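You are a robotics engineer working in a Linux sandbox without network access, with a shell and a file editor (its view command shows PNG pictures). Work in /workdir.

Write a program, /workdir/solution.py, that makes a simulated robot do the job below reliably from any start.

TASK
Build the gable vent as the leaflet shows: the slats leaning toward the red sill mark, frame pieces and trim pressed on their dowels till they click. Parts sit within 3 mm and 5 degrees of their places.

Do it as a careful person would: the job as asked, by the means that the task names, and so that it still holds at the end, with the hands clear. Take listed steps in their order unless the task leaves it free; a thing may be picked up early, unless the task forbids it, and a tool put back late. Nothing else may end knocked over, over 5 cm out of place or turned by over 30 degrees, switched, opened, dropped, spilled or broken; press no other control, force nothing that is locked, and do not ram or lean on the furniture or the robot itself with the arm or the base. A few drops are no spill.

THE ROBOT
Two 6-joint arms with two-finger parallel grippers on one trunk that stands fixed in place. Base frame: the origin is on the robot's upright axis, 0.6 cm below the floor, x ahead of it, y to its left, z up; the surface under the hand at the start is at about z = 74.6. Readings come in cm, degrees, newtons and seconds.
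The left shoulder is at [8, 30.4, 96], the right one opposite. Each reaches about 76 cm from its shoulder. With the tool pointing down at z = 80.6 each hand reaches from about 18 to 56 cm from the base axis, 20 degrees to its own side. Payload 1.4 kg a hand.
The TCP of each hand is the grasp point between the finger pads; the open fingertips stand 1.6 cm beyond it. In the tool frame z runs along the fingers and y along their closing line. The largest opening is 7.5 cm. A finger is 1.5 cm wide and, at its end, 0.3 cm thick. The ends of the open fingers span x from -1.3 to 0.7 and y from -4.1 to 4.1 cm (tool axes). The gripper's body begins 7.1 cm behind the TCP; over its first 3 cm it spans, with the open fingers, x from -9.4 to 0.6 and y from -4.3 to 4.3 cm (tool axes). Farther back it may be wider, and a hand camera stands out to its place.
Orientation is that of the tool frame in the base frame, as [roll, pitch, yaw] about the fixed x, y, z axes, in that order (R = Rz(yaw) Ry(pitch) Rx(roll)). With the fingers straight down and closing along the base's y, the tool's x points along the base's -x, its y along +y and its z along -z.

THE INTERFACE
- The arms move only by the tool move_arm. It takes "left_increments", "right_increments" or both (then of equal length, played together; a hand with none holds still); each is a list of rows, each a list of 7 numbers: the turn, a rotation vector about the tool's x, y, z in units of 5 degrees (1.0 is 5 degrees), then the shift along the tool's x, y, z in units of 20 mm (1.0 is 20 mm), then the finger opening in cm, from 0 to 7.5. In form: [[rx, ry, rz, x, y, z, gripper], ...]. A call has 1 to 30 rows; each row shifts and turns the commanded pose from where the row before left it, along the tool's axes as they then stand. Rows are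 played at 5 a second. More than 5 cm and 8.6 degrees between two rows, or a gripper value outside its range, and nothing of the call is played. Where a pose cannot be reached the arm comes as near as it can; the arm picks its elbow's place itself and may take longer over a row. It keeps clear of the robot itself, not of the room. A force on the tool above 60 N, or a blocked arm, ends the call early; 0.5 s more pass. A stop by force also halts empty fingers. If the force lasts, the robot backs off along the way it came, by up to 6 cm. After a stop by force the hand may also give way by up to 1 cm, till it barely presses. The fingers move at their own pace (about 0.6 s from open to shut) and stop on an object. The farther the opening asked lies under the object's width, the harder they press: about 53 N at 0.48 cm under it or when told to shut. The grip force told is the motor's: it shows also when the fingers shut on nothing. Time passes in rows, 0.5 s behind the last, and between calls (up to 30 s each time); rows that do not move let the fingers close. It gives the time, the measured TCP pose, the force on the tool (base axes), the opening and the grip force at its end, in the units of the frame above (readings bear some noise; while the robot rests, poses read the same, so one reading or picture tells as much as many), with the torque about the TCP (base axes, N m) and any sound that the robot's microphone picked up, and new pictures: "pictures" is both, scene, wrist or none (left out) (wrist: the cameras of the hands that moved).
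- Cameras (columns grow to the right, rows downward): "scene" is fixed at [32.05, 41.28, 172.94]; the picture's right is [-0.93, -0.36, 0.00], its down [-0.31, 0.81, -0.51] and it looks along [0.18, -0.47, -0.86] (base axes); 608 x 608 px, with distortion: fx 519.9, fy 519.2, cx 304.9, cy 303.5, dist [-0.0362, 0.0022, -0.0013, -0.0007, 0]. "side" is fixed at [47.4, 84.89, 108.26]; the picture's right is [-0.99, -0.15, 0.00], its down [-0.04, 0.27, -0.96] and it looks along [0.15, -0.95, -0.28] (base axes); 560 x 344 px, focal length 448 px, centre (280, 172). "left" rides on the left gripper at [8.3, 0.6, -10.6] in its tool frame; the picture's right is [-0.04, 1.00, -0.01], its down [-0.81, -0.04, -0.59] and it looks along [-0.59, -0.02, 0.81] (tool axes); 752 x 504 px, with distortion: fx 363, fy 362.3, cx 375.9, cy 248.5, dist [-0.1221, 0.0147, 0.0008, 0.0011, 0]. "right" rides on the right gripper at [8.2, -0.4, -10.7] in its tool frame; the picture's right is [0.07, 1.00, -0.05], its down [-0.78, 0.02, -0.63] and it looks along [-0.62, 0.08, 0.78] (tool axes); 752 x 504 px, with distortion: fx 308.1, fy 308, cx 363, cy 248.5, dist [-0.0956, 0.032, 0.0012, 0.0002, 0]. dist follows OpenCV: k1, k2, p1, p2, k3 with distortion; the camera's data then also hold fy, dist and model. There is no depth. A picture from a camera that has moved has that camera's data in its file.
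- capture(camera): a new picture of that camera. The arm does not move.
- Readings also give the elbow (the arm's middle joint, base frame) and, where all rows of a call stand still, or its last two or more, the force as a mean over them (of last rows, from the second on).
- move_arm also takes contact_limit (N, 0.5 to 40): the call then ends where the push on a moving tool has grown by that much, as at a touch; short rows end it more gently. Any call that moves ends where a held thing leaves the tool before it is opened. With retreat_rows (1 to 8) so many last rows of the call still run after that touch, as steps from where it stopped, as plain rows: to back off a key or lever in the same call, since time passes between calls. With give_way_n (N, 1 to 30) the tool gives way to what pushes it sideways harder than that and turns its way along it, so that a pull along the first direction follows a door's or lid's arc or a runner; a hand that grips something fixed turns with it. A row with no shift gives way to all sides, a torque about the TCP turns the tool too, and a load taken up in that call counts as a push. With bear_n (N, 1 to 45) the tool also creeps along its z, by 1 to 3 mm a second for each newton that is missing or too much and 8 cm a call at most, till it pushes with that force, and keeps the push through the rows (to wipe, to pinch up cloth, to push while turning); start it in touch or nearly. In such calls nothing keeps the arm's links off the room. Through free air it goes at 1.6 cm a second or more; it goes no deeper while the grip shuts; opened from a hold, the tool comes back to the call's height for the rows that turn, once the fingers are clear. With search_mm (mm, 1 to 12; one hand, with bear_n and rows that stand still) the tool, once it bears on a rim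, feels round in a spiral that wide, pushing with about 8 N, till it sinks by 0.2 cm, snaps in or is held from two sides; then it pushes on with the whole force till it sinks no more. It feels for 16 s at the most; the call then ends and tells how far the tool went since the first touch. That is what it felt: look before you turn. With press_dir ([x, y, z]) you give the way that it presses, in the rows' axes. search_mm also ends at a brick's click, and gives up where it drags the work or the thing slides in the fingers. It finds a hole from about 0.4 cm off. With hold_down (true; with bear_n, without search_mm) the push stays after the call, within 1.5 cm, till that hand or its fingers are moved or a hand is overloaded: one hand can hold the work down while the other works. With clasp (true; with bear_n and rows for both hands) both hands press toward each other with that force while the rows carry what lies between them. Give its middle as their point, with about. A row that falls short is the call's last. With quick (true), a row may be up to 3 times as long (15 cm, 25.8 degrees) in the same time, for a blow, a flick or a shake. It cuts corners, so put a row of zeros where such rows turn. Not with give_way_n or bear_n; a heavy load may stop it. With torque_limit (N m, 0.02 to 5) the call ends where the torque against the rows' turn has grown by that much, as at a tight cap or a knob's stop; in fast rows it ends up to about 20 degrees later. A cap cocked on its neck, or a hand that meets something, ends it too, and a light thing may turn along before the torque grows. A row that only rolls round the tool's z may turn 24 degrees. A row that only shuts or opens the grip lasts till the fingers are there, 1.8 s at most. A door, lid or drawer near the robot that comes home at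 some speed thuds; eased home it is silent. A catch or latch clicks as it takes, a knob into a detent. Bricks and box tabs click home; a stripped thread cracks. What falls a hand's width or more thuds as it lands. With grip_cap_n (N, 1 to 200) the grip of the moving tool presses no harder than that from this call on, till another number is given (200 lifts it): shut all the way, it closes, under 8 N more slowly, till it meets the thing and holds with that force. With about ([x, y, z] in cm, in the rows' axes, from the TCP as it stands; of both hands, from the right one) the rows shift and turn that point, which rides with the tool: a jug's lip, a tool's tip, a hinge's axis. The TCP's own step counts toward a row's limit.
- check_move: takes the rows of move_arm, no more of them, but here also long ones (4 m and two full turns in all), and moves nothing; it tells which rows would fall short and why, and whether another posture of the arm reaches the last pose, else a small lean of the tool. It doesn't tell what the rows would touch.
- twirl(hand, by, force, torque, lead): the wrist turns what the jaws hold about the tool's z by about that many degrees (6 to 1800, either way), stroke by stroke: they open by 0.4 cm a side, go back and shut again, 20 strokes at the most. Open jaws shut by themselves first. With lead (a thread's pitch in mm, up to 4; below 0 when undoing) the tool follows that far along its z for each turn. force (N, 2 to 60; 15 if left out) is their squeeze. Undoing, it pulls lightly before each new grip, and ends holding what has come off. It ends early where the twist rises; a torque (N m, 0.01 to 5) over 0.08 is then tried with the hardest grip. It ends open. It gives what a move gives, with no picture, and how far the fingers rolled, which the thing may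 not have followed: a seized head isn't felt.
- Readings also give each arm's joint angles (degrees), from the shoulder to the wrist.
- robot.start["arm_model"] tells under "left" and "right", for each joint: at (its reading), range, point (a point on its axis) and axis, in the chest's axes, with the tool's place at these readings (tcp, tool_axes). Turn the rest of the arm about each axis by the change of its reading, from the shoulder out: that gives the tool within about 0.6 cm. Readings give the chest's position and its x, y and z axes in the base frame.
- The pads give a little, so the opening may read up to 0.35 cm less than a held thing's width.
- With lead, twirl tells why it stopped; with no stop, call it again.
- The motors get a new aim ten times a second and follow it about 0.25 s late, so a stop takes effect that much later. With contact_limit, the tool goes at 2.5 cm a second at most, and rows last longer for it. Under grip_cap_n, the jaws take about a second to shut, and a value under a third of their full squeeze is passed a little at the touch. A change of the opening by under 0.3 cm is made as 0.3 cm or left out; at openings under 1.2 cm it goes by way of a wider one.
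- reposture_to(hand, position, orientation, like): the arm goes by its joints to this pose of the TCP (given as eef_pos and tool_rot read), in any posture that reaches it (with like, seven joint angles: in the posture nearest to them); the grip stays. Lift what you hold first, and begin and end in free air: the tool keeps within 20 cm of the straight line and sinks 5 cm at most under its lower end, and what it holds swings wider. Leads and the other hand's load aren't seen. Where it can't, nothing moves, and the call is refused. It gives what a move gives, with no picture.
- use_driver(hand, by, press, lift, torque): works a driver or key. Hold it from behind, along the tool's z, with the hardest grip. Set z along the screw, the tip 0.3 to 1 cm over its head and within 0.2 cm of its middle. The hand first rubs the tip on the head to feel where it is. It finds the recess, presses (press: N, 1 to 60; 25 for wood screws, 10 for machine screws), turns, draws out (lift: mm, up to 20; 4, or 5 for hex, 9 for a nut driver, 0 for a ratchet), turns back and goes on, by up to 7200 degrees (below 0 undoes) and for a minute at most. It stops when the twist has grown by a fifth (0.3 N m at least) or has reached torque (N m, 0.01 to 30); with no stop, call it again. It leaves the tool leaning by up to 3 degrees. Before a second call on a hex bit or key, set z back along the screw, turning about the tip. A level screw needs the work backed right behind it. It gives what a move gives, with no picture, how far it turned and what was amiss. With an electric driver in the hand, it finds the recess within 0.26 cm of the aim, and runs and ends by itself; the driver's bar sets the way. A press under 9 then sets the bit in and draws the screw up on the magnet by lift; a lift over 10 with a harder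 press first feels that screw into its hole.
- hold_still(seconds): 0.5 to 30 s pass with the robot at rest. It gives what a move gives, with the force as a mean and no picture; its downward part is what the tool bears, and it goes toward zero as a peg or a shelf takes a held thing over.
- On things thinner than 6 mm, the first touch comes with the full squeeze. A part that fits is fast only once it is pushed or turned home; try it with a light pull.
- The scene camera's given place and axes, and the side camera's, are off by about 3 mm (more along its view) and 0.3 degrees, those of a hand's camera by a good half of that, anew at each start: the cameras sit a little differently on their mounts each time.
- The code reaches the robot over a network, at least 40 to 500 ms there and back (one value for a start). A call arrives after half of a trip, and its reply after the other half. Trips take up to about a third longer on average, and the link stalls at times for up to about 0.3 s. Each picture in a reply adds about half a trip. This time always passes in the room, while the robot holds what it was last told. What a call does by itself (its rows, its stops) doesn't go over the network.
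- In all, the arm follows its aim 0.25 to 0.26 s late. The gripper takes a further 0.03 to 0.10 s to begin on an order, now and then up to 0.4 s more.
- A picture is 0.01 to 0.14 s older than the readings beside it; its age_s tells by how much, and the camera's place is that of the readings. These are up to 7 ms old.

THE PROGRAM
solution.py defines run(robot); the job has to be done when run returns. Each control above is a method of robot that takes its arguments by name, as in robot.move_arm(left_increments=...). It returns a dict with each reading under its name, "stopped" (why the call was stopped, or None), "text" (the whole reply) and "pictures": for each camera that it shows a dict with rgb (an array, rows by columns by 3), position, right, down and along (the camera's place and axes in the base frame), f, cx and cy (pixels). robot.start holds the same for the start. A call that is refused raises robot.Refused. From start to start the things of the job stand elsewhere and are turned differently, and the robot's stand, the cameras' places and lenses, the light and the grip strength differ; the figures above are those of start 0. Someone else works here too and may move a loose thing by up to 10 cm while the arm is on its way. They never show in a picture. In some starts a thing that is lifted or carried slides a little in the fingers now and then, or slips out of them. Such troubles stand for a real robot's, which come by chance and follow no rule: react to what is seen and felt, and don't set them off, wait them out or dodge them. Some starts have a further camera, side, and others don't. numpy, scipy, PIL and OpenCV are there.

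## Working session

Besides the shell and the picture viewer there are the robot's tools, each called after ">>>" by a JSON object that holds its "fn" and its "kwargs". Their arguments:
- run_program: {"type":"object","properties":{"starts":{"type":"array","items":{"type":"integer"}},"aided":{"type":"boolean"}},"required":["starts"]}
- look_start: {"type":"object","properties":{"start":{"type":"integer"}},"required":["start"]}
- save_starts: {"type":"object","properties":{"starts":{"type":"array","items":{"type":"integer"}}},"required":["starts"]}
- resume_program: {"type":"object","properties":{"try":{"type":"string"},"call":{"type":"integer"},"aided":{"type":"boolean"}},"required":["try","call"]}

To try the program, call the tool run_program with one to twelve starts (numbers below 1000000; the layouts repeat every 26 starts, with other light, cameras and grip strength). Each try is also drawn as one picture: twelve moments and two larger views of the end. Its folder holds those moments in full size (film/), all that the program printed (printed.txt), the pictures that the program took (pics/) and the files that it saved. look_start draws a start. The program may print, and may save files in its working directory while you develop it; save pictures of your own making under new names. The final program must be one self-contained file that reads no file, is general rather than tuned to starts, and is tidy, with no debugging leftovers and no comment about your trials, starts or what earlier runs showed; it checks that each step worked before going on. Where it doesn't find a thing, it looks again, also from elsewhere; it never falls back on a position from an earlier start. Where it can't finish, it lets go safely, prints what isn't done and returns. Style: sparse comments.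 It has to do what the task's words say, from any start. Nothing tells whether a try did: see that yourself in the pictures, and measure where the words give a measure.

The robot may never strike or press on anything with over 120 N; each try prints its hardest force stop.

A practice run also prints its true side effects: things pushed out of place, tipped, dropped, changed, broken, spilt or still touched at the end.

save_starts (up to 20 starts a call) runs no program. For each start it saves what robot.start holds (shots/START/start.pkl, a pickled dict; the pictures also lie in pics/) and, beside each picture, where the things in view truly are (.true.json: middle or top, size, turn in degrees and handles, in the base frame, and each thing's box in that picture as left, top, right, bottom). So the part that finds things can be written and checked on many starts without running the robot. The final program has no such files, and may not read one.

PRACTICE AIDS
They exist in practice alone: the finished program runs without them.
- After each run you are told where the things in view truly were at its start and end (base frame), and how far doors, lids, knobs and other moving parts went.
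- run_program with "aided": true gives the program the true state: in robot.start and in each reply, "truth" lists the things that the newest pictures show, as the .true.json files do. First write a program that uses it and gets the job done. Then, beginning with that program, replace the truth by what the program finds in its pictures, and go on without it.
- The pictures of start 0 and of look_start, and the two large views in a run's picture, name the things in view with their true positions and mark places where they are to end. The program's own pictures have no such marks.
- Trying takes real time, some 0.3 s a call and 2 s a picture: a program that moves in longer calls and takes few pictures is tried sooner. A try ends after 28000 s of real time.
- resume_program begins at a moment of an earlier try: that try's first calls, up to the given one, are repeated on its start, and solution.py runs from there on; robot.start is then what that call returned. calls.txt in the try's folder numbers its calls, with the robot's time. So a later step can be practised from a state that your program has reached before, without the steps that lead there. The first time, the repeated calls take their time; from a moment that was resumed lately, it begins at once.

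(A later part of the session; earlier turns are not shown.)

>>> {"fn": "run_program", "kwargs": {"starts": [729,730,731,734,736,739,742,745,749,760]}}

```text
start 729: the program ran to its end; ended at 1731 s after 914 calls; force stops 0; side effects: none; picture: runs/067_start729/film.png
truly, at the start (base frame, cm): screened back frame middle [56.8, 0.7, 75.0], turned -88.0 degrees; cedar slat middle [38.3, -25.8, 77.4], turned 82.0 degrees; cedar slat middle [41.7, -27.2, 77.4], turned 82.0 degrees; cedar slat middle [45.3, -27.7, 77.4], turned 82.0 degrees; cedar slat middle [48.9, -28.3, 77.4], turned 82.0 degrees; cedar slat middle [51.2, -28.5, 77.4], turned 82.0 degrees; left jamb middle [43.3, 27.5, 77.7], turned 96.0 degrees; right jamb middle [41.7, 19.3, 77.7], turned 107.0 degrees; frame rail middle [57.5, -30.7, 77.7], turned 93.0 degrees; frame rail middle [67.0, -26.5, 75.8], turned 37.0 degrees; long trim middle [48.8, 42.8, 75.6], turned -74.0 degrees; long trim middle [45.0, 34.5, 75.6], turned 99.0 degrees; short trim middle [40.4, -42.6, 75.6], turned -157.0 degrees; short trim middle [67.8, -38.3, 75.2], turned 72.0 degrees; jamb board middle [46.6, 32.3, 76.3], turned -73.0 degrees; slat board middle [50.5, -33.2, 76.3], turned -98.0 degrees
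truly, at the end (base frame, cm): screened back frame middle [41.7, -2.7, 75.0], turned -6.0 degrees; cedar slat middle [42.6, 5.5, 77.4], turned -6.0 degrees; cedar slat middle [42.2, 1.4, 77.4], turned -6.0 degrees; cedar slat middle [41.6, -2.7, 77.4], turned 174.0 degrees; cedar slat middle [41.3, -6.8, 77.4], turned -6.0 degrees; cedar slat middle [40.8, -10.9, 77.4], turned 174.0 degrees; left jamb middle [33.5, -1.8, 78.0], turned -6.0 degrees; right jamb middle [49.9, -3.6, 78.0], turned -6.0 degrees; frame rail middle [43.0, 9.2, 78.0], turned 174.0 degrees; frame rail middle [40.4, -14.6, 78.0], turned 174.0 degrees; long trim middle [50.2, -3.6, 80.7], turned 174.0 degrees; long trim middle [33.2, -1.8, 80.7], turned -6.0 degrees; short trim middle [43.0, 9.2, 80.7], turned 174.0 degrees; short trim middle [40.4, -14.6, 80.7], turned 174.0 degrees; jamb board middle [46.6, 32.3, 76.3], turned -73.0 degrees; slat board middle [51.1, -33.2, 76.3], turned -98.0 degrees
the right arm was stopped: stopped in row 4 (right hand): the arm was blocked (hand on something outside); the commanded pose is now the measured one
no way to press the right jamb
no grasp on a short trim
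The vent is built.

start 730: the program ran to its end; ended at 2392 s after 892 calls; force stops 0; side effects: none; picture: runs/067_start730/film.png
truly, at the start (base frame, cm): screened back frame middle [50.3, 6.9, 76.0], turned -6.0 degrees; cedar slat middle [34.6, -23.8, 78.2], turned 98.0 degrees; cedar slat middle [38.1, -23.3, 78.2], turned 98.0 degrees; cedar slat middle [41.6, -22.8, 78.2], turned -82.0 degrees; cedar slat middle [45.1, -22.4, 78.2], turned 98.0 degrees; cedar slat middle [48.5, -21.9, 78.2], turned 98.0 degrees; left jamb middle [31.7, 32.6, 76.9], turned -158.0 degrees; right jamb middle [37.2, 26.8, 78.6], turned 97.0 degrees; frame rail middle [51.9, -21.6, 78.6], turned 94.0 degrees; frame rail middle [56.6, -19.5, 78.6], turned 98.0 degrees; long trim middle [40.2, 45.8, 76.5], turned 88.0 degrees; long trim middle [38.2, 39.6, 76.5], turned 91.0 degrees; short trim middle [38.7, -39.3, 76.5], turned 38.0 degrees; short trim middle [68.4, -32.5, 76.1], turned -177.0 degrees; slat board middle [47.9, -26.5, 77.2], turned -82.0 degrees; jamb board middle [38.8, 36.3, 77.2], turned -89.0 degrees
truly, at the end (base frame, cm): screened back frame middle [40.4, 4.8, 76.0], turned -7.0 degrees; cedar slat middle [34.6, -23.8, 78.2], turned 98.0 degrees; cedar slat middle [38.1, -23.3, 78.2], turned 98.0 degrees; cedar slat middle [41.6, -22.8, 78.2], turned -82.0 degrees; cedar slat middle [45.1, -22.4, 78.2], turned 98.0 degrees; cedar slat middle [48.5, -21.9, 78.2], turned 98.0 degrees; left jamb middle [31.7, 32.6, 76.9], turned -158.0 degrees; right jamb middle [37.2, 26.8, 78.6], turned 97.0 degrees; frame rail middle [51.9, -21.6, 78.6], turned 94.0 degrees; frame rail middle [56.6, -19.5, 78.6], turned 98.0 degrees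; long trim middle [40.2, 45.8, 76.5], turned 88.0 degrees; long trim middle [38.2, 39.6, 76.5], turned 91.0 degrees; short trim middle [38.7, -39.3, 76.5], turned 38.0 degrees; short trim middle [68.4, -32.5, 76.1], turned -177.0 degrees; jamb board middle [38.8, 36.3, 77.2], turned -89.0 degrees; slat board middle [47.9, -26.5, 77.2], turned -82.0 degrees
no grasp on a left jamb
no grasp on a left jamb
no grasp on a left jamb
no grasp on a left jamb
no grasp on a left jamb
no grasp on a left jamb
no grasp on a left jamb
no grasp on a left jamb
no grasp on a left jamb
no grasp on a left jamb
no grasp on a left jamb
no grasp on a left jamb
no grasp on a left jamb
no grasp on a left jamb
no grasp on a left jamb
no grasp on a left jamb
Stopping: no grasp on a left jamb
Not done: left jamb, right jamb, head rail, sill rail, slat 5, slat 4, slat 3, slat 2, slat 1, left trim, right trim, head trim, sill trim

start 731: the program ran to its end; ended at 1238 s after 794 calls; force stops 0; side effects: none; picture: runs/067_start731/film.png
truly, at the start (base frame, cm): screened back frame middle [52.2, -11.6, 75.1], turned -169.0 degrees; cedar slat middle [32.8, -38.2, 77.3], turned 96.0 degrees; cedar slat middle [36.3, -37.8, 77.3], turned 96.0 degrees; cedar slat middle [39.8, -37.5, 77.3], turned 96.0 degrees; cedar slat middle [43.3, -37.1, 77.3], turned 96.0 degrees; cedar slat middle [46.7, -36.7, 77.3], turned 96.0 degrees; left jamb middle [29.5, 11.0, 75.9], turned -96.0 degrees; right jamb middle [48.2, 13.9, 75.9], turned -110.0 degrees; frame rail middle [50.6, -37.2, 77.6], turned 103.0 degrees; frame rail middle [54.8, -37.6, 77.6], turned -75.0 degrees; long trim middle [50.8, 32.5, 75.6], turned 82.0 degrees; long trim middle [46.4, 25.3, 75.6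], turned 81.0 degrees; short trim middle [36.3, -53.6, 75.6], turned 113.0 degrees; short trim middle [53.9, -50.4, 75.6], turned -173.0 degrees; jamb board middle [45.7, 23.3, 76.3], turned -95.0 degrees; slat board middle [45.9, -41.3, 76.3], turned -84.0 degrees
truly, at the end (base frame, cm): screened back frame middle [42.5, -9.3, 75.1], turned -27.0 degrees; cedar slat middle [46.2, -2.2, 77.3], turned 153.0 degrees; cedar slat middle [44.4, -5.8, 77.3], turned 153.0 degrees; cedar slat middle [42.6, -9.3, 77.3], turned 153.0 degrees; cedar slat middle [40.8, -12.9, 77.3], turned 153.0 degrees; cedar slat middle [39.0, -16.4, 77.3], turned -27.0 degrees; left jamb middle [35.5, -5.7, 77.9], turned -27.0 degrees; right jamb middle [49.6, -12.9, 77.9], turned -27.0 degrees; frame rail middle [37.3, -19.6, 77.9], turned 153.0 degrees; frame rail middle [47.8, 1.0, 77.9], turned -27.0 degrees; long trim middle [49.9, -13.1, 80.5], turned -27.0 degrees; long trim middle [35.2, -5.6, 80.5], turned 153.0 degrees; short trim middle [47.8, 1.0, 80.5], turned -27.0 degrees; short trim middle [37.3, -19.6, 80.5], turned 153.0 degrees; slat board middle [45.8, -41.3, 76.3], turned -84.0 degrees
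The vent is built.

start 734: the program ran to its end; ended at 2270 s after 1071 calls; force stops 0; side effects: none; picture: runs/067_start734/film.png
truly, at the start (base frame, cm): screened back frame middle [53.4, 0.6, 75.9], turned 95.0 degrees; cedar slat middle [35.4, -26.5, 78.3], turned 97.0 degrees; cedar slat middle [39.1, -26.0, 78.3], turned 97.0 degrees; cedar slat middle [42.9, -25.5, 78.3], turned 97.0 degrees; cedar slat middle [46.6, -25.1, 78.3], turned 97.0 degrees; cedar slat middle [50.4, -24.6, 78.3], turned 97.0 degrees; left jamb middle [42.7, 18.1, 78.7], turned -93.0 degrees; right jamb middle [43.2, 23.5, 78.7], turned -85.0 degrees; frame rail middle [54.6, -25.4, 78.7], turned -81.0 degrees; frame rail middle [58.2, -23.2, 78.7], turned 104.0 degrees; long trim middle [42.5, 40.4, 76.5], turned 94.0 degrees; long trim middle [42.3, 32.0, 76.5], turned -87.0 degrees; short trim middle [51.8, -41.5, 76.5], turned -20.0 degrees; short trim middle [66.8, -34.9, 76.4], turned -7.0 degrees; jamb board middle [43.8, 29.7, 77.2], turned -86.0 degrees; slat board middle [49.6, -29.5, 77.2], turned -83.0 degrees
truly, at the end (base frame, cm): screened back frame middle [39.2, -2.7, 75.9], turned 97.0 degrees; cedar slat middle [30.7, -3.9, 78.4], turned -83.0 degrees; cedar slat middle [34.9, -3.3, 78.4], turned 97.0 degrees; cedar slat middle [39.2, -2.8, 78.4], turned 97.0 degrees; cedar slat middle [43.4, -2.1, 78.4], turned 97.0 degrees; cedar slat middle [47.7, -1.6, 78.4], turned 97.0 degrees; left jamb middle [40.3, -11.2, 79.0], turned 97.0 degrees; right jamb middle [38.2, 5.7, 79.0], turned 97.0 degrees; frame rail middle [26.9, -4.3, 79.0], turned -83.0 degrees; frame rail middle [51.6, -1.2, 79.0], turned -83.0 degrees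; long trim middle [40.3, -11.5, 81.7], turned -83.0 degrees; long trim middle [38.1, 6.0, 81.7], turned -83.0 degrees; short trim middle [26.9, -4.3, 81.7], turned 97.0 degrees; short trim middle [51.6, -1.2, 81.7], turned 97.0 degrees; jamb board middle [43.8, 29.7, 77.2], turned -86.0 degrees
out of the right arm's reach
The vent is built.

start 736: the program ran to its end; ended at 1258 s after 791 calls; force stops 0; side effects: none; picture: runs/067_start736/film.png
truly, at the start (base frame, cm): screened back frame middle [58.8, -9.8, 75.8], turned -97.0 degrees; cedar slat middle [28.3, -33.1, 78.2], turned 90.0 degrees; cedar slat middle [32.1, -33.1, 78.2], turned 90.0 degrees; cedar slat middle [35.9, -33.2, 78.2], turned 90.0 degrees; cedar slat middle [39.6, -33.2, 78.2], turned 90.0 degrees; cedar slat middle [43.4, -33.2, 78.2], turned 90.0 degrees; left jamb middle [48.7, 15.3, 78.6], turned -82.0 degrees; right jamb middle [48.4, 23.0, 78.6], turned -85.0 degrees; frame rail middle [59.3, -33.4, 77.7], turned 90.0 degrees; frame rail middle [51.2, -32.6, 76.6], turned 59.0 degrees; long trim middle [48.6, 36.0, 76.4], turned 93.0 degrees; long trim middle [48.3, 29.4, 76.4], turned -86.0 degrees; short trim middle [35.2, -51.2, 76.4], turned 29.0 degrees; short trim middle [46.3, -48.3, 76.4], turned -96.0 degrees; slat board middle [42.0, -38.0, 77.2], turned -90.0 degrees; jamb board middle [49.7, 25.3, 77.2], turned -87.0 degrees
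truly, at the end (base frame, cm): screened back frame middle [43.5, -8.5, 75.8], turned -98.0 degrees; cedar slat middle [52.0, -9.6, 78.3], turned -98.0 degrees; cedar slat middle [47.7, -9.2, 78.3], turned -98.0 degrees; cedar slat middle [43.5, -8.4, 78.3], turned -98.0 degrees; cedar slat middle [39.3, -7.8, 78.3], turned 82.0 degrees; cedar slat middle [35.1, -7.3, 78.3], turned 82.0 degrees; left jamb middle [44.7, 0.0, 78.9], turned -98.0 degrees; right jamb middle [42.3, -16.9, 78.9], turned -98.0 degrees; frame rail middle [55.8, -10.3, 78.9], turned -98.0 degrees; frame rail middle [31.3, -6.7, 78.9], turned 82.0 degrees; long trim middle [44.8, 0.3, 81.6], turned 82.0 degrees; long trim middle [42.2, -17.2, 81.6], turned -98.0 degrees; short trim middle [55.8, -10.3, 81.6], turned 82.0 degrees; short trim middle [31.3, -6.7, 81.6], turned -98.0 degrees; slat board middle [42.1, -38.0, 77.2], turned -91.0 degrees
the slat slipped out of the fingers
The vent is built.

start 739: the program ran to its end; ended at 1459 s after 820 calls; force stops 0; side effects: none; picture: runs/067_start739/film.png
truly, at the start (base frame, cm): screened back frame middle [62.5, -3.8, 75.5], turned -68.0 degrees; cedar slat middle [35.6, -30.3, 77.7], turned 81.0 degrees; cedar slat middle [39.0, -30.9, 77.7], turned 81.0 degrees; cedar slat middle [42.5, -31.5, 77.7], turned 81.0 degrees; cedar slat middle [46.0, -32.1, 77.7], turned 80.0 degrees; cedar slat middle [48.5, -33.5, 77.7], turned 73.0 degrees; left jamb middle [49.2, 26.1, 78.1], turned -82.0 degrees; right jamb middle [50.6, 18.8, 78.1], turned 92.0 degrees; frame rail middle [52.1, -34.0, 78.1], turned 80.0 degrees; frame rail middle [63.8, -21.6, 75.3], turned 14.0 degrees; long trim middle [52.0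, 43.0, 76.0], turned 110.0 degrees; long trim middle [47.4, 32.7, 76.0], turned 98.0 degrees; short trim middle [36.1, -45.8, 76.0], turned -104.0 degrees; short trim middle [58.0, -50.4, 76.0], turned 142.0 degrees; jamb board middle [48.0, 29.7, 76.7], turned -77.0 degrees; slat board middle [47.5, -36.8, 76.7], turned -99.0 degrees
truly, at the end (base frame, cm): screened back frame middle [40.1, -3.7, 75.5], turned -18.0 degrees; cedar slat middle [42.6, 3.9, 77.8], turned -18.0 degrees; cedar slat middle [41.4, 0.1, 77.8], turned -18.0 degrees; cedar slat middle [40.1, -3.7, 77.8], turned -18.0 degrees; cedar slat middle [38.9, -7.5, 77.8], turned -18.0 degrees; cedar slat middle [37.8, -11.3, 77.8], turned 162.0 degrees; left jamb middle [32.5, -1.3, 78.4], turned -18.0 degrees; right jamb middle [47.7, -6.1, 78.4], turned -17.0 degrees; frame rail middle [43.6, 7.4, 78.4], turned -18.0 degrees; frame rail middle [36.6, -14.8, 78.4], turned 162.0 degrees; long trim middle [48.0, -6.2, 80.9], turned -17.0 degrees; long trim middle [32.2, -1.2, 80.9], turned -18.0 degrees; short trim middle [43.6, 7.4, 80.9], turned 163.0 degrees; short trim middle [36.6, -14.8, 80.9], turned 162.0 degrees; slat board middle [47.4, -36.8, 76.7], turned -99.0 degrees; jamb board middle [48.0, 29.7, 76.7], turned -77.0 degrees
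the left arm was stopped: row 15 (row 15: the arm would meet the robot's body; short by 0.4 cm and 0.0 degrees)
things have moved near the short trim
The vent is built.

start 742: the program ran to its end; ended at 1427 s after 883 calls; force stops 0; side effects: none; picture: runs/067_start742/film.png
truly, at the start (base frame, cm): screened back frame middle [60.4, -1.7, 75.9], turned -77.0 degrees; cedar slat middle [37.1, -25.0, 78.2], turned 79.0 degrees; cedar slat middle [40.6, -25.7, 78.2], turned 79.0 degrees; cedar slat middle [44.0, -26.4, 78.2], turned 79.0 degrees; cedar slat middle [47.5, -27.1, 78.2], turned 79.0 degrees; cedar slat middle [50.7, -29.0, 78.2], turned 79.0 degrees; left jamb middle [45.6, 24.5, 78.5], turned -76.0 degrees; right jamb middle [47.5, 18.4, 78.5], turned 102.0 degrees; frame rail middle [55.9, -31.2, 78.5], turned 81.0 degrees; frame rail middle [63.3, -22.8, 76.6], turned -18.0 degrees; long trim middle [44.6, 37.1, 76.4], turned 98.0 degrees; long trim middle [46.1, 31.1, 76.4], turned 100.0 degrees; short trim middle [39.5, -40.1, 76.4], turned 134.0 degrees; short trim middle [60.7, -43.7, 76.4], turned 140.0 degrees; jamb board middle [46.5, 27.1, 77.2], turned -82.0 degrees; slat board middle [48.8, -31.9, 77.2], turned -101.0 degrees
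truly, at the end (base frame, cm): screened back frame middle [42.5, -4.0, 75.9], turned -107.0 degrees; cedar slat middle [50.2, -6.3, 78.2], turned 73.0 degrees; cedar slat middle [46.3, -5.2, 78.2], turned 73.0 degrees; cedar slat middle [42.5, -4.0, 78.2], turned 73.0 degrees; cedar slat middle [38.6, -2.8, 78.2], turned 73.0 degrees; cedar slat middle [34.8, -1.8, 78.2], turned -107.0 degrees; left jamb middle [44.8, 3.7, 78.8], turned -106.0 degrees; right jamb middle [40.2, -11.7, 78.8], turned -106.0 degrees; frame rail middle [53.7, -7.3, 78.8], turned 73.0 degrees; frame rail middle [31.3, -0.6, 78.8], turned -107.0 degrees; long trim middle [44.9, 4.0, 81.4], turned 74.0 degrees; long trim middle [40.1, -12.0, 81.4], turned 74.0 degrees; short trim middle [53.7, -7.3, 81.4], turned -107.0 degrees; short trim middle [31.3, -0.6, 81.4], turned -107.0 degrees; jamb board middle [46.5, 27.2, 77.2], turned -82.0 degrees; slat board middle [48.8, -31.9, 77.2], turned -101.0 degrees
the left jamb slipped out of the fingers
the right jamb slipped out of the fingers
the fingers didn't get round the right jamb
The vent is built.

start 745: the program ran to its end; ended at 1327 s after 844 calls; force stops 0; side effects: none; picture: runs/067_start745/film.png
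truly, at the start (base frame, cm): screened back frame middle [61.1, -3.0, 74.1], turned -97.0 degrees; cedar slat middle [39.6, -28.0, 76.4], turned 84.0 degrees; cedar slat middle [43.3, -25.8, 76.4], turned 85.0 degrees; cedar slat middle [46.9, -26.1, 76.4], turned 85.0 degrees; cedar slat middle [50.4, -26.5, 76.4], turned 85.0 degrees; cedar slat middle [53.9, -26.8, 76.4], turned 85.0 degrees; left jamb middle [49.2, 23.9, 76.7], turned 96.0 degrees; right jamb middle [47.8, 16.5, 76.7], turned 101.0 degrees; frame rail middle [57.2, -28.3, 76.7], turned 80.0 degrees; frame rail middle [63.3, -21.6, 74.8], turned -89.0 degrees; long trim middle [49.9, 34.9, 74.6], turned 99.0 degrees; long trim middle [48.6, 28.6, 74.6], turned 96.0 degrees; short trim middle [44.8, -44.5, 74.4], turned 130.0 degrees; short trim middle [62.6, -44.2, 74.6], turned -84.0 degrees; jamb board middle [49.4, 25.3, 75.3], turned -84.0 degrees; slat board middle [52.2, -31.1, 75.3], turned -95.0 degrees
truly, at the end (base frame, cm): screened back frame middle [43.1, -4.8, 74.1], turned -96.0 degrees; cedar slat middle [51.1, -5.5, 76.4], turned 84.0 degrees; cedar slat middle [47.1, -5.2, 76.4], turned 84.0 degrees; cedar slat middle [43.1, -4.7, 76.4], turned -96.0 degrees; cedar slat middle [39.1, -4.3, 76.4], turned -96.0 degrees; cedar slat middle [35.1, -4.0, 76.4], turned -96.0 degrees; left jamb middle [43.9, 3.2, 77.0], turned -96.0 degrees; right jamb middle [42.3, -12.8, 77.0], turned -96.0 degrees; frame rail middle [54.7, -6.0, 77.0], turned 84.0 degrees; frame rail middle [31.5, -3.6, 77.0], turned 84.0 degrees; long trim middle [43.9, 3.5, 79.6], turned 84.0 degrees; long trim middle [42.3, -13.1, 79.6], turned 84.0 degrees; short trim middle [31.5, -3.6, 79.6], turned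 -96.0 degrees; short trim middle [54.7, -6.0, 79.6], turned 84.0 degrees
The vent is built.

start 749: the program ran to its end; ended at 1673 s after 885 calls; force stops 0; side effects: none; picture: runs/067_start749/film.png
truly, at the start (base frame, cm): screened back frame middle [56.5, 0.4, 75.4], turned -90.0 degrees; cedar slat middle [35.2, -25.3, 77.8], turned 92.0 degrees; cedar slat middle [38.9, -25.2, 77.8], turned 92.0 degrees; cedar slat middle [42.5, -25.1, 77.8], turned 92.0 degrees; cedar slat middle [46.2, -25.0, 77.8], turned 92.0 degrees; cedar slat middle [49.8, -24.9, 77.8], turned 92.0 degrees; left jamb middle [48.6, 27.5, 78.1], turned 115.0 degrees; right jamb middle [48.9, 19.4, 78.0], turned 113.0 degrees; frame rail middle [55.4, -25.1, 78.1], turned 97.0 degrees; frame rail middle [65.5, -19.8, 76.0], turned -7.0 degrees; long trim middle [45.1, 43.2, 75.9], turned 97.0 degrees; long trim middle [45.9, 35.3, 75.9], turned 102.0 degrees; short trim middle [38.1, -40.5, 75.9], turned 22.0 degrees; short trim middle [62.6, -41.4, 75.9], turned -164.0 degrees; jamb board middle [46.8, 32.9, 76.7], turned -83.0 degrees; slat board middle [48.6, -29.5, 76.7], turned -88.0 degrees
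truly, at the end (base frame, cm): screened back frame middle [42.3, 1.4, 75.4], turned -69.0 degrees; cedar slat middle [50.1, 4.5, 77.8], turned 111.0 degrees; cedar slat middle [46.2, 3.0, 77.8], turned 111.0 degrees; cedar slat middle [42.3, 1.4, 77.8], turned -69.0 degrees; cedar slat middle [38.5, -0.2, 77.8], turned -69.0 degrees; cedar slat middle [34.6, -1.5, 77.8], turned -69.0 degrees; left jamb middle [39.3, 9.1, 78.4], turned -69.0 degrees; right jamb middle [45.3, -6.3, 78.4], turned -69.0 degrees; frame rail middle [31.1, -3.0, 78.4], turned 112.0 degrees; frame rail middle [53.6, 5.8, 78.4], turned 111.0 degrees; long trim middle [45.4, -6.6, 81.1], turned -69.0 degrees; long trim middle [39.2, 9.4, 81.1], turned 111.0 degrees; short trim middle [53.6, 5.8, 81.1], turned 111.0 degrees; short trim middle [31.1, -3.0, 81.1], turned -69.0 degrees; jamb board middle [46.8, 32.9, 76.7], turned -83.0 degrees
the short trim isn't where it should be
The vent is built.

start 760: the program ran to its end; ended at 2036 s after 1061 calls; force stops 0; side effects: none; picture: runs/067_start760/film.png
truly, at the start (base frame, cm): screened back frame middle [53.4, 0.6, 75.9], turned 95.0 degrees; cedar slat middle [35.4, -26.5, 78.3], turned 97.0 degrees; cedar slat middle [39.1, -26.0, 78.3], turned 97.0 degrees; cedar slat middle [42.9, -25.5, 78.3], turned 97.0 degrees; cedar slat middle [46.6, -25.1, 78.3], turned 97.0 degrees; cedar slat middle [50.4, -24.6, 78.3], turned 97.0 degrees; left jamb middle [42.7, 18.1, 78.7], turned -93.0 degrees; right jamb middle [43.2, 23.5, 78.7], turned -85.0 degrees; frame rail middle [54.6, -25.4, 78.7], turned -81.0 degrees; frame rail middle [58.2, -23.2, 78.7], turned 104.0 degrees; long trim middle [42.5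, 40.4, 76.5], turned 94.0 degrees; long trim middle [42.3, 32.0, 76.5], turned -87.0 degrees; short trim middle [51.8, -41.5, 76.5], turned -20.0 degrees; short trim middle [66.8, -34.9, 76.4], turned -7.0 degrees; jamb board middle [43.8, 29.7, 77.2], turned -86.0 degrees; slat board middle [49.6, -29.5, 77.2], turned -83.0 degrees
truly, at the end (base frame, cm): screened back frame middle [39.3, -2.5, 75.9], turned 96.0 degrees; cedar slat middle [30.7, -3.5, 78.4], turned 96.0 degrees; cedar slat middle [35.0, -3.0, 78.4], turned 96.0 degrees; cedar slat middle [39.2, -2.5, 78.4], turned 96.0 degrees; cedar slat middle [43.5, -2.0, 78.4], turned 96.0 degrees; cedar slat middle [47.7, -1.6, 78.4], turned 96.0 degrees; left jamb middle [40.2, -11.1, 79.0], turned 96.0 degrees; right jamb middle [38.3, 6.0, 79.0], turned 96.0 degrees; frame rail middle [26.9, -3.9, 79.0], turned -84.0 degrees; frame rail middle [51.6, -1.2, 79.0], turned -84.0 degrees; long trim middle [38.3, 6.3, 81.7], turned 96.0 degrees; long trim middle [40.2, -11.3, 81.7], turned 96.0 degrees; short trim middle [26.9, -3.9, 81.7], turned 96.0 degrees; short trim middle [51.6, -1.2, 81.7], turned 96.0 degrees; jamb board middle [43.8, 29.7, 77.2], turned -86.0 degrees
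out of the right arm's reach
The vent is built.
```

```bash
cd /workdir && md5sum solution.py final_067.txt && ./pv 067 730 4 0.5 ls:0-110; awk '{printf "%s", substr($4,1,1); if($1%100==0) print " "$1" "$2}' runs/067_start730/calls.txt
```

```text
50cef2acb9c9389ee90491963b474b0c  solution.py
50cef2acb9c9389ee90491963b474b0c  final_067.txt
20 (1520, 1504, 3)
mmhchcmhcmmhcmmhcmhcmhcmhcmmhcmhcmhcmhcmmhcmhcmhcmhcmmhcmhcmhcmhcmmhccmmmmmmhccmhcmhcmhcmhcmhcmmhcmh 100 254.2
cmhcmhcmmhcmhcmhcmhcmmhcmhcmhcmhcmhcmhcmhcmhcmhcmmhcmhcmhcmhcmmhcmhcmhcmhcmmhcmhcmhcmhcmhcmhcmhcmhcm 200 532.4
hcmmhcmhcmhcmhcmmhcmhcmhcmhcmmhcmhcmhcmhcmhcmhcmhcmhcmhcmmhcmhcmhcmhcmmhcmhcmhcmhcmmhcmhcmhcmhcmhcmh 300 833.9
cmhcmhcmhcmmhcmhcmhcmhcmmhcmhcmhcmhcmmhcmhcmhcmhcmhcmhcmhcmhcmhcmmhcmhcmhcmhcmmhcmhcmhcmhcmmhcmhcmhc 400 1099.0
mhcmhcmhcmhcmhcmhcmmhcmhcmhcmhcmmhcmhcmhcmhcmmhcmhcmhcmhcmhcmhcmhcmhcmhcmmhcmhcmhcmhcmmhcmhcmhcmhcmm 500 1387.2
hcmhcmhcmhcmhcmhcmhcmhcmhcmmhcmhcmhcmhcmmhcmhcmhcmhcmmhcmhcmhcmhcmhcmhcmhcmhcmhcmmhcmhcmhcmhcmmhcmhc 600 1643.7
mhcmhcmmhcmhcmhcmhcmhcmhcmhcmhcmhcmmhcmhcmhcmhcmmhcmhcmhcmhcmmhcmhcmhcmhcmhcmhcmhcmhcmhcmmmhcmhcmhcm 700 1889.4
hcmmmhcmhcmhcmhcmmhcmhcmhcmhcmhcmhcmhcmhcmhcmmhcmhcmhcmhcmmhcmhcmhcmhcmmhcmhcmhcmhcmhcmhcmhcmhcmhcmm 800 2156.8
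hcmhcmhcmhcmmhcmhcmhcmhcmmhcmhcmhcmhcmhcmhcmhcmhcmhcmmhcmhcmhcmhcmmhcmhcmhcmhcmmhcmhcmhcmhcm
```

View /workdir/v/m.png

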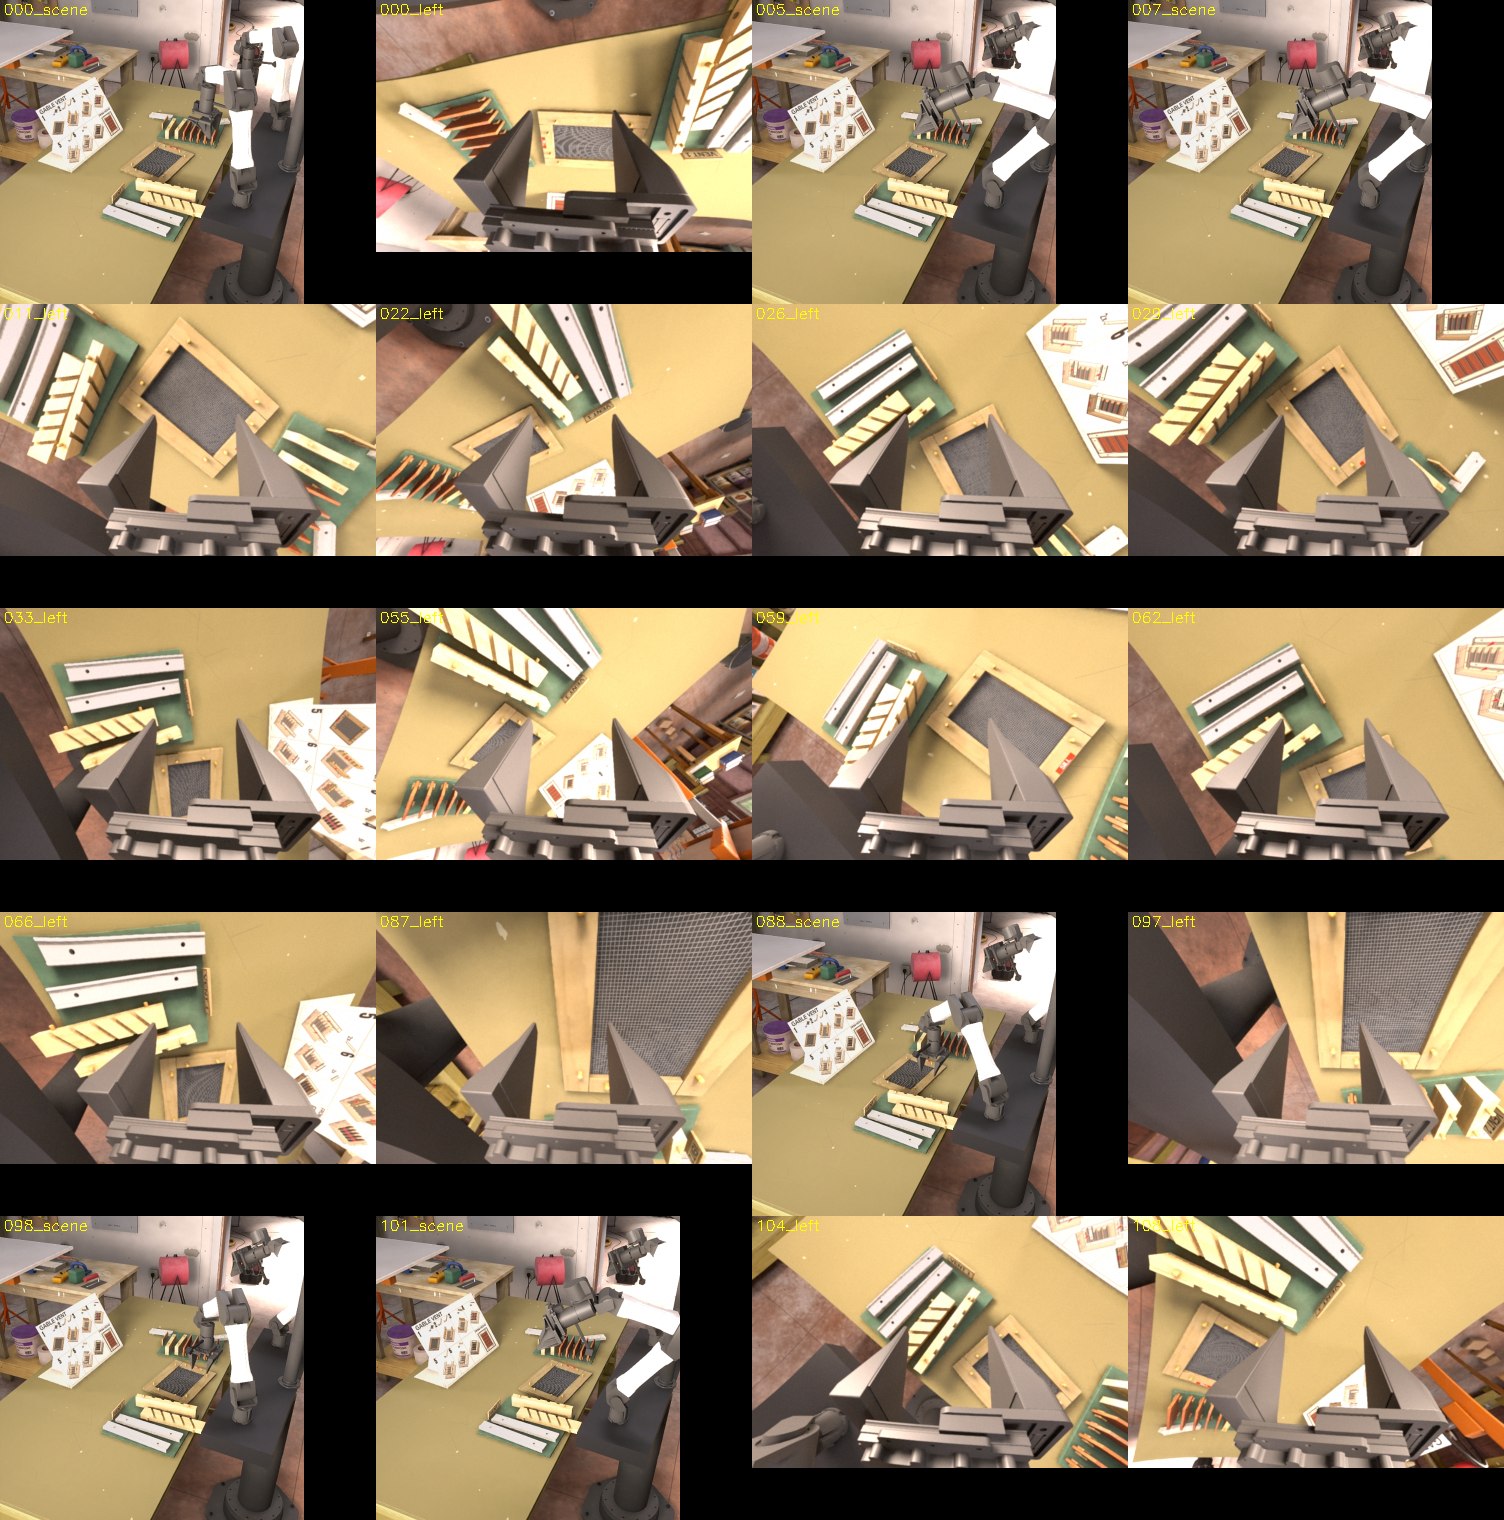

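```bash
cd /workdir && cat src/f_finding.py
```

```text
# ---------------------------------------------------------------- finding what has no place yet

WORK_AREA = np.array([(15, -75), (81, 75)])
BEARINGS = 24
FLAT = ("frame", "board")
HALF_TURNS = np.array([np.eye(4), *(turn(axis, 180) for axis in "zxy")])


class Clues:
    """A picture's straight edges, and coarse maps of where an edge has a material on one side."""

    def __init__(self, view):
        self.view, self.material, self.layers, self.unexplained = view, None, None, np.ones_like(view.blocked)
        colour = view.rgb * view.gain @ OPPONENT.T
        colour = np.dstack([np.sqrt(colour[..., 0]) * 16, 128 + colour[..., 1:] * 4e4 / view.light[..., None]])
        finder = cv2.createLineSegmentDetector(cv2.LSD_REFINE_STD, 0.6)
        found = [finder.detect(layer)[0] for layer in cv2.split(np.clip(colour, 0, 255).astype(np.uint8))]
        ends = np.vstack([np.zeros((0, 2, 2)), *(f.reshape(-1, 2, 2) for f in found if f is not None)])
        self.ends = ends[(norm(ends[:, 1] - ends[:, 0]) > 22) & view.free(ends.mean(1))]
        a = np.radians(np.arange(BEARINGS) * 360 / BEARINGS)
        self.ways, self.edges = np.c_[np.cos(a), np.sin(a)].astype(np.float32), []
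        gx, gy = (cv2.resize(np.float32(g), None, fx=0.5, fy=0.5, interpolation=cv2.INTER_AREA) for g in view.slopes)
        xx, xy, yy = ((u * v).sum(-1) for u, v in ((gx, gx), (gx, gy), (gy, gy)))
        for c, s in self.ways[:BEARINGS // 2]:
            across = abs(c * c * xx + 2 * c * s * xy + s * s * yy)
            clear = np.maximum(np.sqrt(across) - 2.5 * np.sqrt(abs(xx + yy - across)) - 1.2 * view.grain, 0)
            self.edges.append(np.uint8(255 * clear / (clear + 0.01 * view.light[::2, ::2])))

    def map(self, material):
        if material != self.material:
            like, layers = np.float32(likeness(material, np.float32(self.view.rgb * self.view.gain))), []
            for way, edges in zip(self.ways, 2 * self.edges):
                inner, outer = (cv2.warpAffine(like, np.c_[2 * np.eye(2), 0.5 + step * way], edges.shape[::-1],
                                               flags=cv2.WARP_INVERSE_MAP | cv2.INTER_LINEAR) for step in (2.5, -4))
                # Lines that are printed on the leaflet have white on both sides.
                layer = cv2.dilate(np.uint8(edges * inner * (1 - 0.7 * outer * (material == "white"))), np.ones((3, 3)))
                layers.append(cv2.blur(layer, (3, 3)))
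            self.material, self.layers = material, np.array(layers)
        return self.layers

    def explain(self, things):
        self.unexplained[:] = 1
        for thing in things:
            for uv in self.view.project(outline(self.view, thing, [t for t in things if t is not thing], 2)[0]):
                cv2.circle(self.unexplained, np.rint(uv).astype(int).tolist(), 3, 0, -1)

    def support(self, material, uv, inward):
        u, v = np.moveaxis(np.clip(uv, 0, self.view.size - 1).astype(int), -1, 0)
        bearing = np.rint(heading(inward) * BEARINGS / 360).astype(int) % BEARINGS
        return self.map(material)[bearing, v // 2, u // 2] * self.unexplained[v, u] / 255

    def rays(self, material):
        """Rays to both ends of the edges that no known thing explains; seen from above, the material is on their right."""
        view, ends = self.view, np.vstack([self.ends, self.ends[:, ::-1]])
        run = ends[:, 1] - ends[:, 0]
        spots = ends[:, :1] + np.linspace(0.1, 0.9, 9)[:, None] * run[:, None]
        like = view.likeness(material, spots + 2.5 * unit(run[:, None, ::-1] * (-1, 1))).mean(1)
        return view.rays(ends[(like > 0.5) & (lookup(self.unexplained, spots).mean(1) > 0.4)])


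def at_height(view, rays, height):
    return view.eye + rays * ((height - view.eye[2]) / np.minimum(rays[..., 2], -0.05))[..., None]


def along_edges(ends, length, step):
    """Poses with y along each edge, at every place where a longer edge of this length could have its middle."""
    run, middle = ends[:, 1] - ends[:, 0], ends.mean(1)
    inside = ((middle[:, :2] > WORK_AREA[0]) & (middle[:, :2] < WORK_AREA[1])).all(1)
    shifts = np.arange(-30, 31) * step
    i, k = np.nonzero((inside & (norm(run) > length / 4))[:, None] & (abs(shifts) < (length - norm(run)[:, None]) / 2 + step))
    poses, y = shift(middle[i] + unit(run[i]) * shifts[k, None]), unit(run[i])
    x = unit(np.cross(y, Z))
    poses[:, :3, :3] = np.stack([x, y, np.cross(x, y)], -1)
    return poses


class Finder:
    def __init__(self, world, views):
        self.world, self.views, self.clues = world, views, [Clues(view) for view in views]

    def level_guesses(self, material, half, heights, attitudes):
        poses = []
        for clues in self.clues:
            rays = clues.rays(material)
            for attitude, height in itertools.product(attitudes, heights):
                w, l, h = abs(attitude[:3, :3] @ half)
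                edges = along_edges(at_height(clues.view, rays, self.world.table + height + 2 * h), 2 * l, 0.6)
                poses.append(edges @ shift((w, 0, -h)) @ attitude)
        return np.concatenate(poses)

    def slanted_guesses(self, material, half):
        heights = self.world.table + grid(*[np.arange(0, 12, 0.4)] * 2)
        lines, merits = [], []

        def merit_of(ends):
            run, merit, seen = ends[:, :, 1] - ends[:, :, 0], 0, 0.5
            for other in (c for c in self.clues if c is not clues):
                uv = other.view.project(ends[:, :, :1] + np.linspace(0.1, 0.9, 5)[:, None] * run[:, :, None])
                side, free = (uv[:, :, -1:] - uv[:, :, :1])[..., ::-1] * (-1, 1), other.view.free(uv)
                merit = merit + np.maximum(*((other.support(material, uv, k * side) * free).mean(-1) for k in (-1, 1)))
                seen = seen + free.mean(-1)
            return merit / seen * np.sqrt(norm(run)) * (norm(run) < 2 * half[1] + 0.5) * (abs(unit(run)[..., 2]) < 0.75)

        for clues in self.clues:
            ends = at_height(clues.view, clues.rays(material)[:, None], heights)
            merit = in_batches(merit_of, ends, 20)
            best = np.argsort(-merit, 1)[:, :3]
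            lines += list(np.take_along_axis(ends, best[..., None, None], 1).reshape(-1, 2, 3))
            merits += list(np.take_along_axis(merit, best, 1).ravel())
        edges = along_edges(np.reshape(lines, (-1, 2, 3))[np.argsort(merits)[-150:]], 2 * half[1], 0.8)
        rolls = turn("y", np.arange(0, 360, 15))[:, None] @ shift(half * [(1, 0, -1), (-1, 0, -1)])
        poses = (edges[:, None] @ rolls.reshape(-1, 4, 4)).reshape(-1, 4, 4)
        return poses[poses[:, 2, 3] - abs(poses[:, 2, :3]) @ half > self.world.table - 0.5][-80000:]

    def rank(self, material, half, poses, things):
        """Orders poses of a box by how well the pictures bear it out."""
        def colour_match(some):
            core, like, seen = apply(some, grid((-0.6, 0.6), (-0.85, -0.3, 0.3, 0.85), [0]) * half), 0, 0.3
            for view in self.views:
                uv = view.project(core)
                like, seen = like + (view.likeness(material, uv) * view.free(uv)).mean(1), seen + view.free(uv).mean(1)
            for thing in things:
                like = like * (box_distance(apply(inv(thing.pose), core), thing.shape.boxes[:1]).min(1) > -0.1)
            return like / seen

        def edge_match(some):
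            met, total = 0, 60
            for clues, k, (s, t) in itertools.product(self.clues, range(3), grid((-1, 1), (-1, 1))):
                view, (along, u, v) = clues.view, np.roll(np.eye(3), -k, 0) * [[1], [s], [t]]
                count = int(half[k] / 1.2) + 1
                spots = (u + v + (np.arange(count)[:, None] * 2 + 1 - count) / count * along) * half
                uv = view.project(apply(some, np.vstack([spots, (u + v - along) * half, (u + v + along) * half, 0 * Z])))
                run = uv[:, -2] - uv[:, -3]
                inward = run[:, ::-1] * (-1, 1)
                inward *= np.sign((inward * (uv[:, -1] - uv[:, 0])).sum(1, keepdims=True))
                eye = apply(inv(some), view.eye[None])[:, 0] - spots[0]
                weight = (np.maximum(eye @ u, eye @ v) > 0) * np.minimum(norm(run), 300) ** 0.7 / count
                weight = view.free(uv[:, :-3]) * weight[:, None]
                met = met + (weight * clues.support(material, uv[:, :-3], inward[:, None])).sum(1)
                total = total + weight.sum(1)
            return met / total

        like = in_batches(colour_match, poses, 5000)
        index = np.argsort(-like)[:min((like > 0.2).sum(), 40000)]
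        return poses[index[np.argsort(-in_batches(edge_match, poses[index], 5000) * np.sqrt(like[index]))]]

    def guesses(self, kind, slanted):
        """Distinct likely poses, the best first."""
        world, shape = self.world, self.world.shapes[kind]
        material, half, top, things = shape.material, shape.half, 0, [b.at(b.pose) for b in world.known()]
        for clues in self.clues:
            clues.explain(things)
        if kind == "frame":
            material, half, top = "screen", np.array([*WINDOW, 0.01]) * world.size, shape.half[2]
        if kind in FLAT:
            poses = self.level_guesses(material, half, [2 * top], turn("z", (0, 90)))
        elif slanted:
            poses = self.slanted_guesses(material, half)
        else:
            poses = self.level_guesses(material, half, (0, 2 * BOARD[2] * world.size), turn("y", (0, 90)))
        poses = self.rank(material, half, poses, things) @ shift(-top * Z)
        for distance in [0.9] * 3 + [6] * 7:
            if len(poses):
                yield poses[0]
                off = abs(apply(inv(poses[0]) @ poses, CORNERS * half)) - half
                poses = poses[abs(off).max((1, 2)) > distance]

    def judge(self, thing, looseness, **options):
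        """Fits a guess; gives the evidence for it, its grade from 0 to 1, and the thing."""
        world, others = self.world, [b.at(b.pose) for b in self.world.known()]
        size_error = 0.6 * norm(world.belief.root(world.rows[:1])[0])
        errors = (0.05, 0.05, 1.5, 0.4, 0.4, 0.03, size_error) if thing.kind in FLAT else (2, 2, 1.5, 0.3, 0.3, 0.25)
        fit = Fit(self.views, [thing], others, looseness * np.diag(errors), **options)
        thing, grade = Thing(thing.kind, thing.shape.scaled(1 + fit.growth), fit.pose), fit.quality
        for material, points, enough in thing.shape.patches:
            points = apply(thing.pose, points * thing.shape.half)
            like = np.concatenate([v.likeness(material, v.project(points))[v.sees(points, others)] for v in self.views])
            grade *= min((like.sum() + enough) / (len(like) + 1.5) / enough, 1)
        inner = apply(thing.pose, np.vstack([thing.shape.hull * (k, 0.95, k) for k in (1, 0.3)]))
        overlap = -world.clearance(inner[None], 0, others)[0, 1:].min(initial=inner[:, 2].min() - world.table)
        core = apply(thing.pose, thing.shape.hull * (0, 0.9, 0.6))
        shared = world.clearance(core[:, None], 0, [other for other in others if other.kind == thing.kind])[:, 1:] < 0.1
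        grade *= ramp(overlap, 0.75, 0.25) * ramp(shared.any(1).mean(), 0.6, 0.2)
        return (grade - 0.3) * fit.count, grade, thing

    def best_way_round(self, kinds, thing):
        options, upright = [], 0.3 if self.world.edge is None else 0.08  # parts are laid out upright, but fall any way
        for kind in kinds:
            shape = thing.shape if kind == thing.kind else self.world.shapes[kind]
            for pose in thing.pose @ (HALF_TURNS[:2] if kind in FLAT else HALF_TURNS[::len(shape.flips)]):
                evidence, grade, turned = self.judge(Thing(kind, shape, pose), 0.6, draws=400, spacing=4)
                options.append((evidence + upright * abs(evidence) * pose[2, 2], grade, turned))
        return max(options, key=lambda o: o[0])[1:]

    def find(self, kinds, least, slanted=False):
        """Gives places to the missing bodies of these kinds, which share one outline; tells whether it found any."""
        world, found = self.world, False
        while missing := [b for b in world.bodies if b.kind in kinds and b.local is None]:
            poses = [p for odd in {False, slanted} for p in self.guesses(kinds[0], odd)]
            if world.edge is not None and world.frame.local is not None:
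                poses += [world.seat_pose(seat) for seat in leaflet() if seat.kind in kinds]
            options = [self.judge(missing[0].at(pose), 1, draws=600, spacing=9) for pose in poses]
            options = sorted(options, key=lambda o: -o[1] * np.sqrt(max(o[0], 1)))[:2]
            options = [self.best_way_round({b.kind for b in missing}, thing) for _, _, thing in options]
            grade, thing = max(options, key=lambda o: o[0], default=(0, None))
            if grade < least:
                break
            body, found = next(b for b in missing if b.kind == thing.kind), True
            world.correct((world.size * (thing.shape.half[1] / body.shape.half[1] - 1), 0))
            body.put(max(thing.pose @ body.shape.flips, key=lambda T: T[2, 2]), 1, 0.7 if len(self.views) == 1 else 0.15)
            body.right_way_up = max(body.pose[2, 2], 0)
            if body.kind in FLAT:
                world.lay_flat(body)
        return found

    def table_edge(self):
        """The table's near edge: its inward normal and its distance from the robot."""
        angle, distance = grid(np.radians(np.arange(-25, 25, 0.3)), np.arange(12, 42, 0.3)).T
        lines = np.c_[np.cos(angle), np.sin(angle), distance]
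        inland = np.min([lines @ (*b.middle[:2], -1) for b in self.world.known(*self.world.parts)], 0)
        lines = lines[inland >= min(10, inland.max())]
        normals = lines[:, None] * (1, 1, 0)
        points = normals * lines[:, None, 2:] + np.cross(Z, normals) * np.arange(-60, 61, 4)[:, None] + self.world.table * Z
        met, total = 0, 15
        for clues in self.clues:
            uv = clues.view.project(points)
            free = clues.view.free(uv)
            met = met + (clues.support("any", uv, np.gradient(uv, axis=1)[..., ::-1] * (-1, 1)) * free).sum(1)
            total = total + free.sum(1)
        return lines[np.argmax(met / total)]
```

```bash
cd /workdir && md5sum solution.py final_067.txt && wc -l src/* solution.py && ls runs/067_start730 && cat runs/067_start730/printed.txt | head -40
```

```text
50cef2acb9c9389ee90491963b474b0c  solution.py
50cef2acb9c9389ee90491963b474b0c  final_067.txt
   174 src/a_geometry.py
   189 src/b_shapes.py
   262 src/c_vision.py
   239 src/d_arm.py
   204 src/e_world.py
   232 src/f_finding.py
   556 src/g_plan.py
   136 src/h_motion.py
   120 src/i_survey.py
   477 src/j_job.py
  2587 solution.py
  5176 total
calls.txt
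film
film.png
pics
printed.txt
solution.py
no grasp on a left jamb
no grasp on a left jamb
no grasp on a left jamb
no grasp on a left jamb
no grasp on a left jamb
no grasp on a left jamb
no grasp on a left jamb
no grasp on a left jamb
no grasp on a left jamb
no grasp on a left jamb
no grasp on a left jamb
no grasp on a left jamb
no grasp on a left jamb
no grasp on a left jamb
no grasp on a left jamb
no grasp on a left jamb
Stopping: no grasp on a left jamb
Not done: left jamb, right jamb, head rail, sill rail, slat 5, slat 4, slat 3, slat 2, slat 1, left trim, right trim, head trim, sill trim
```

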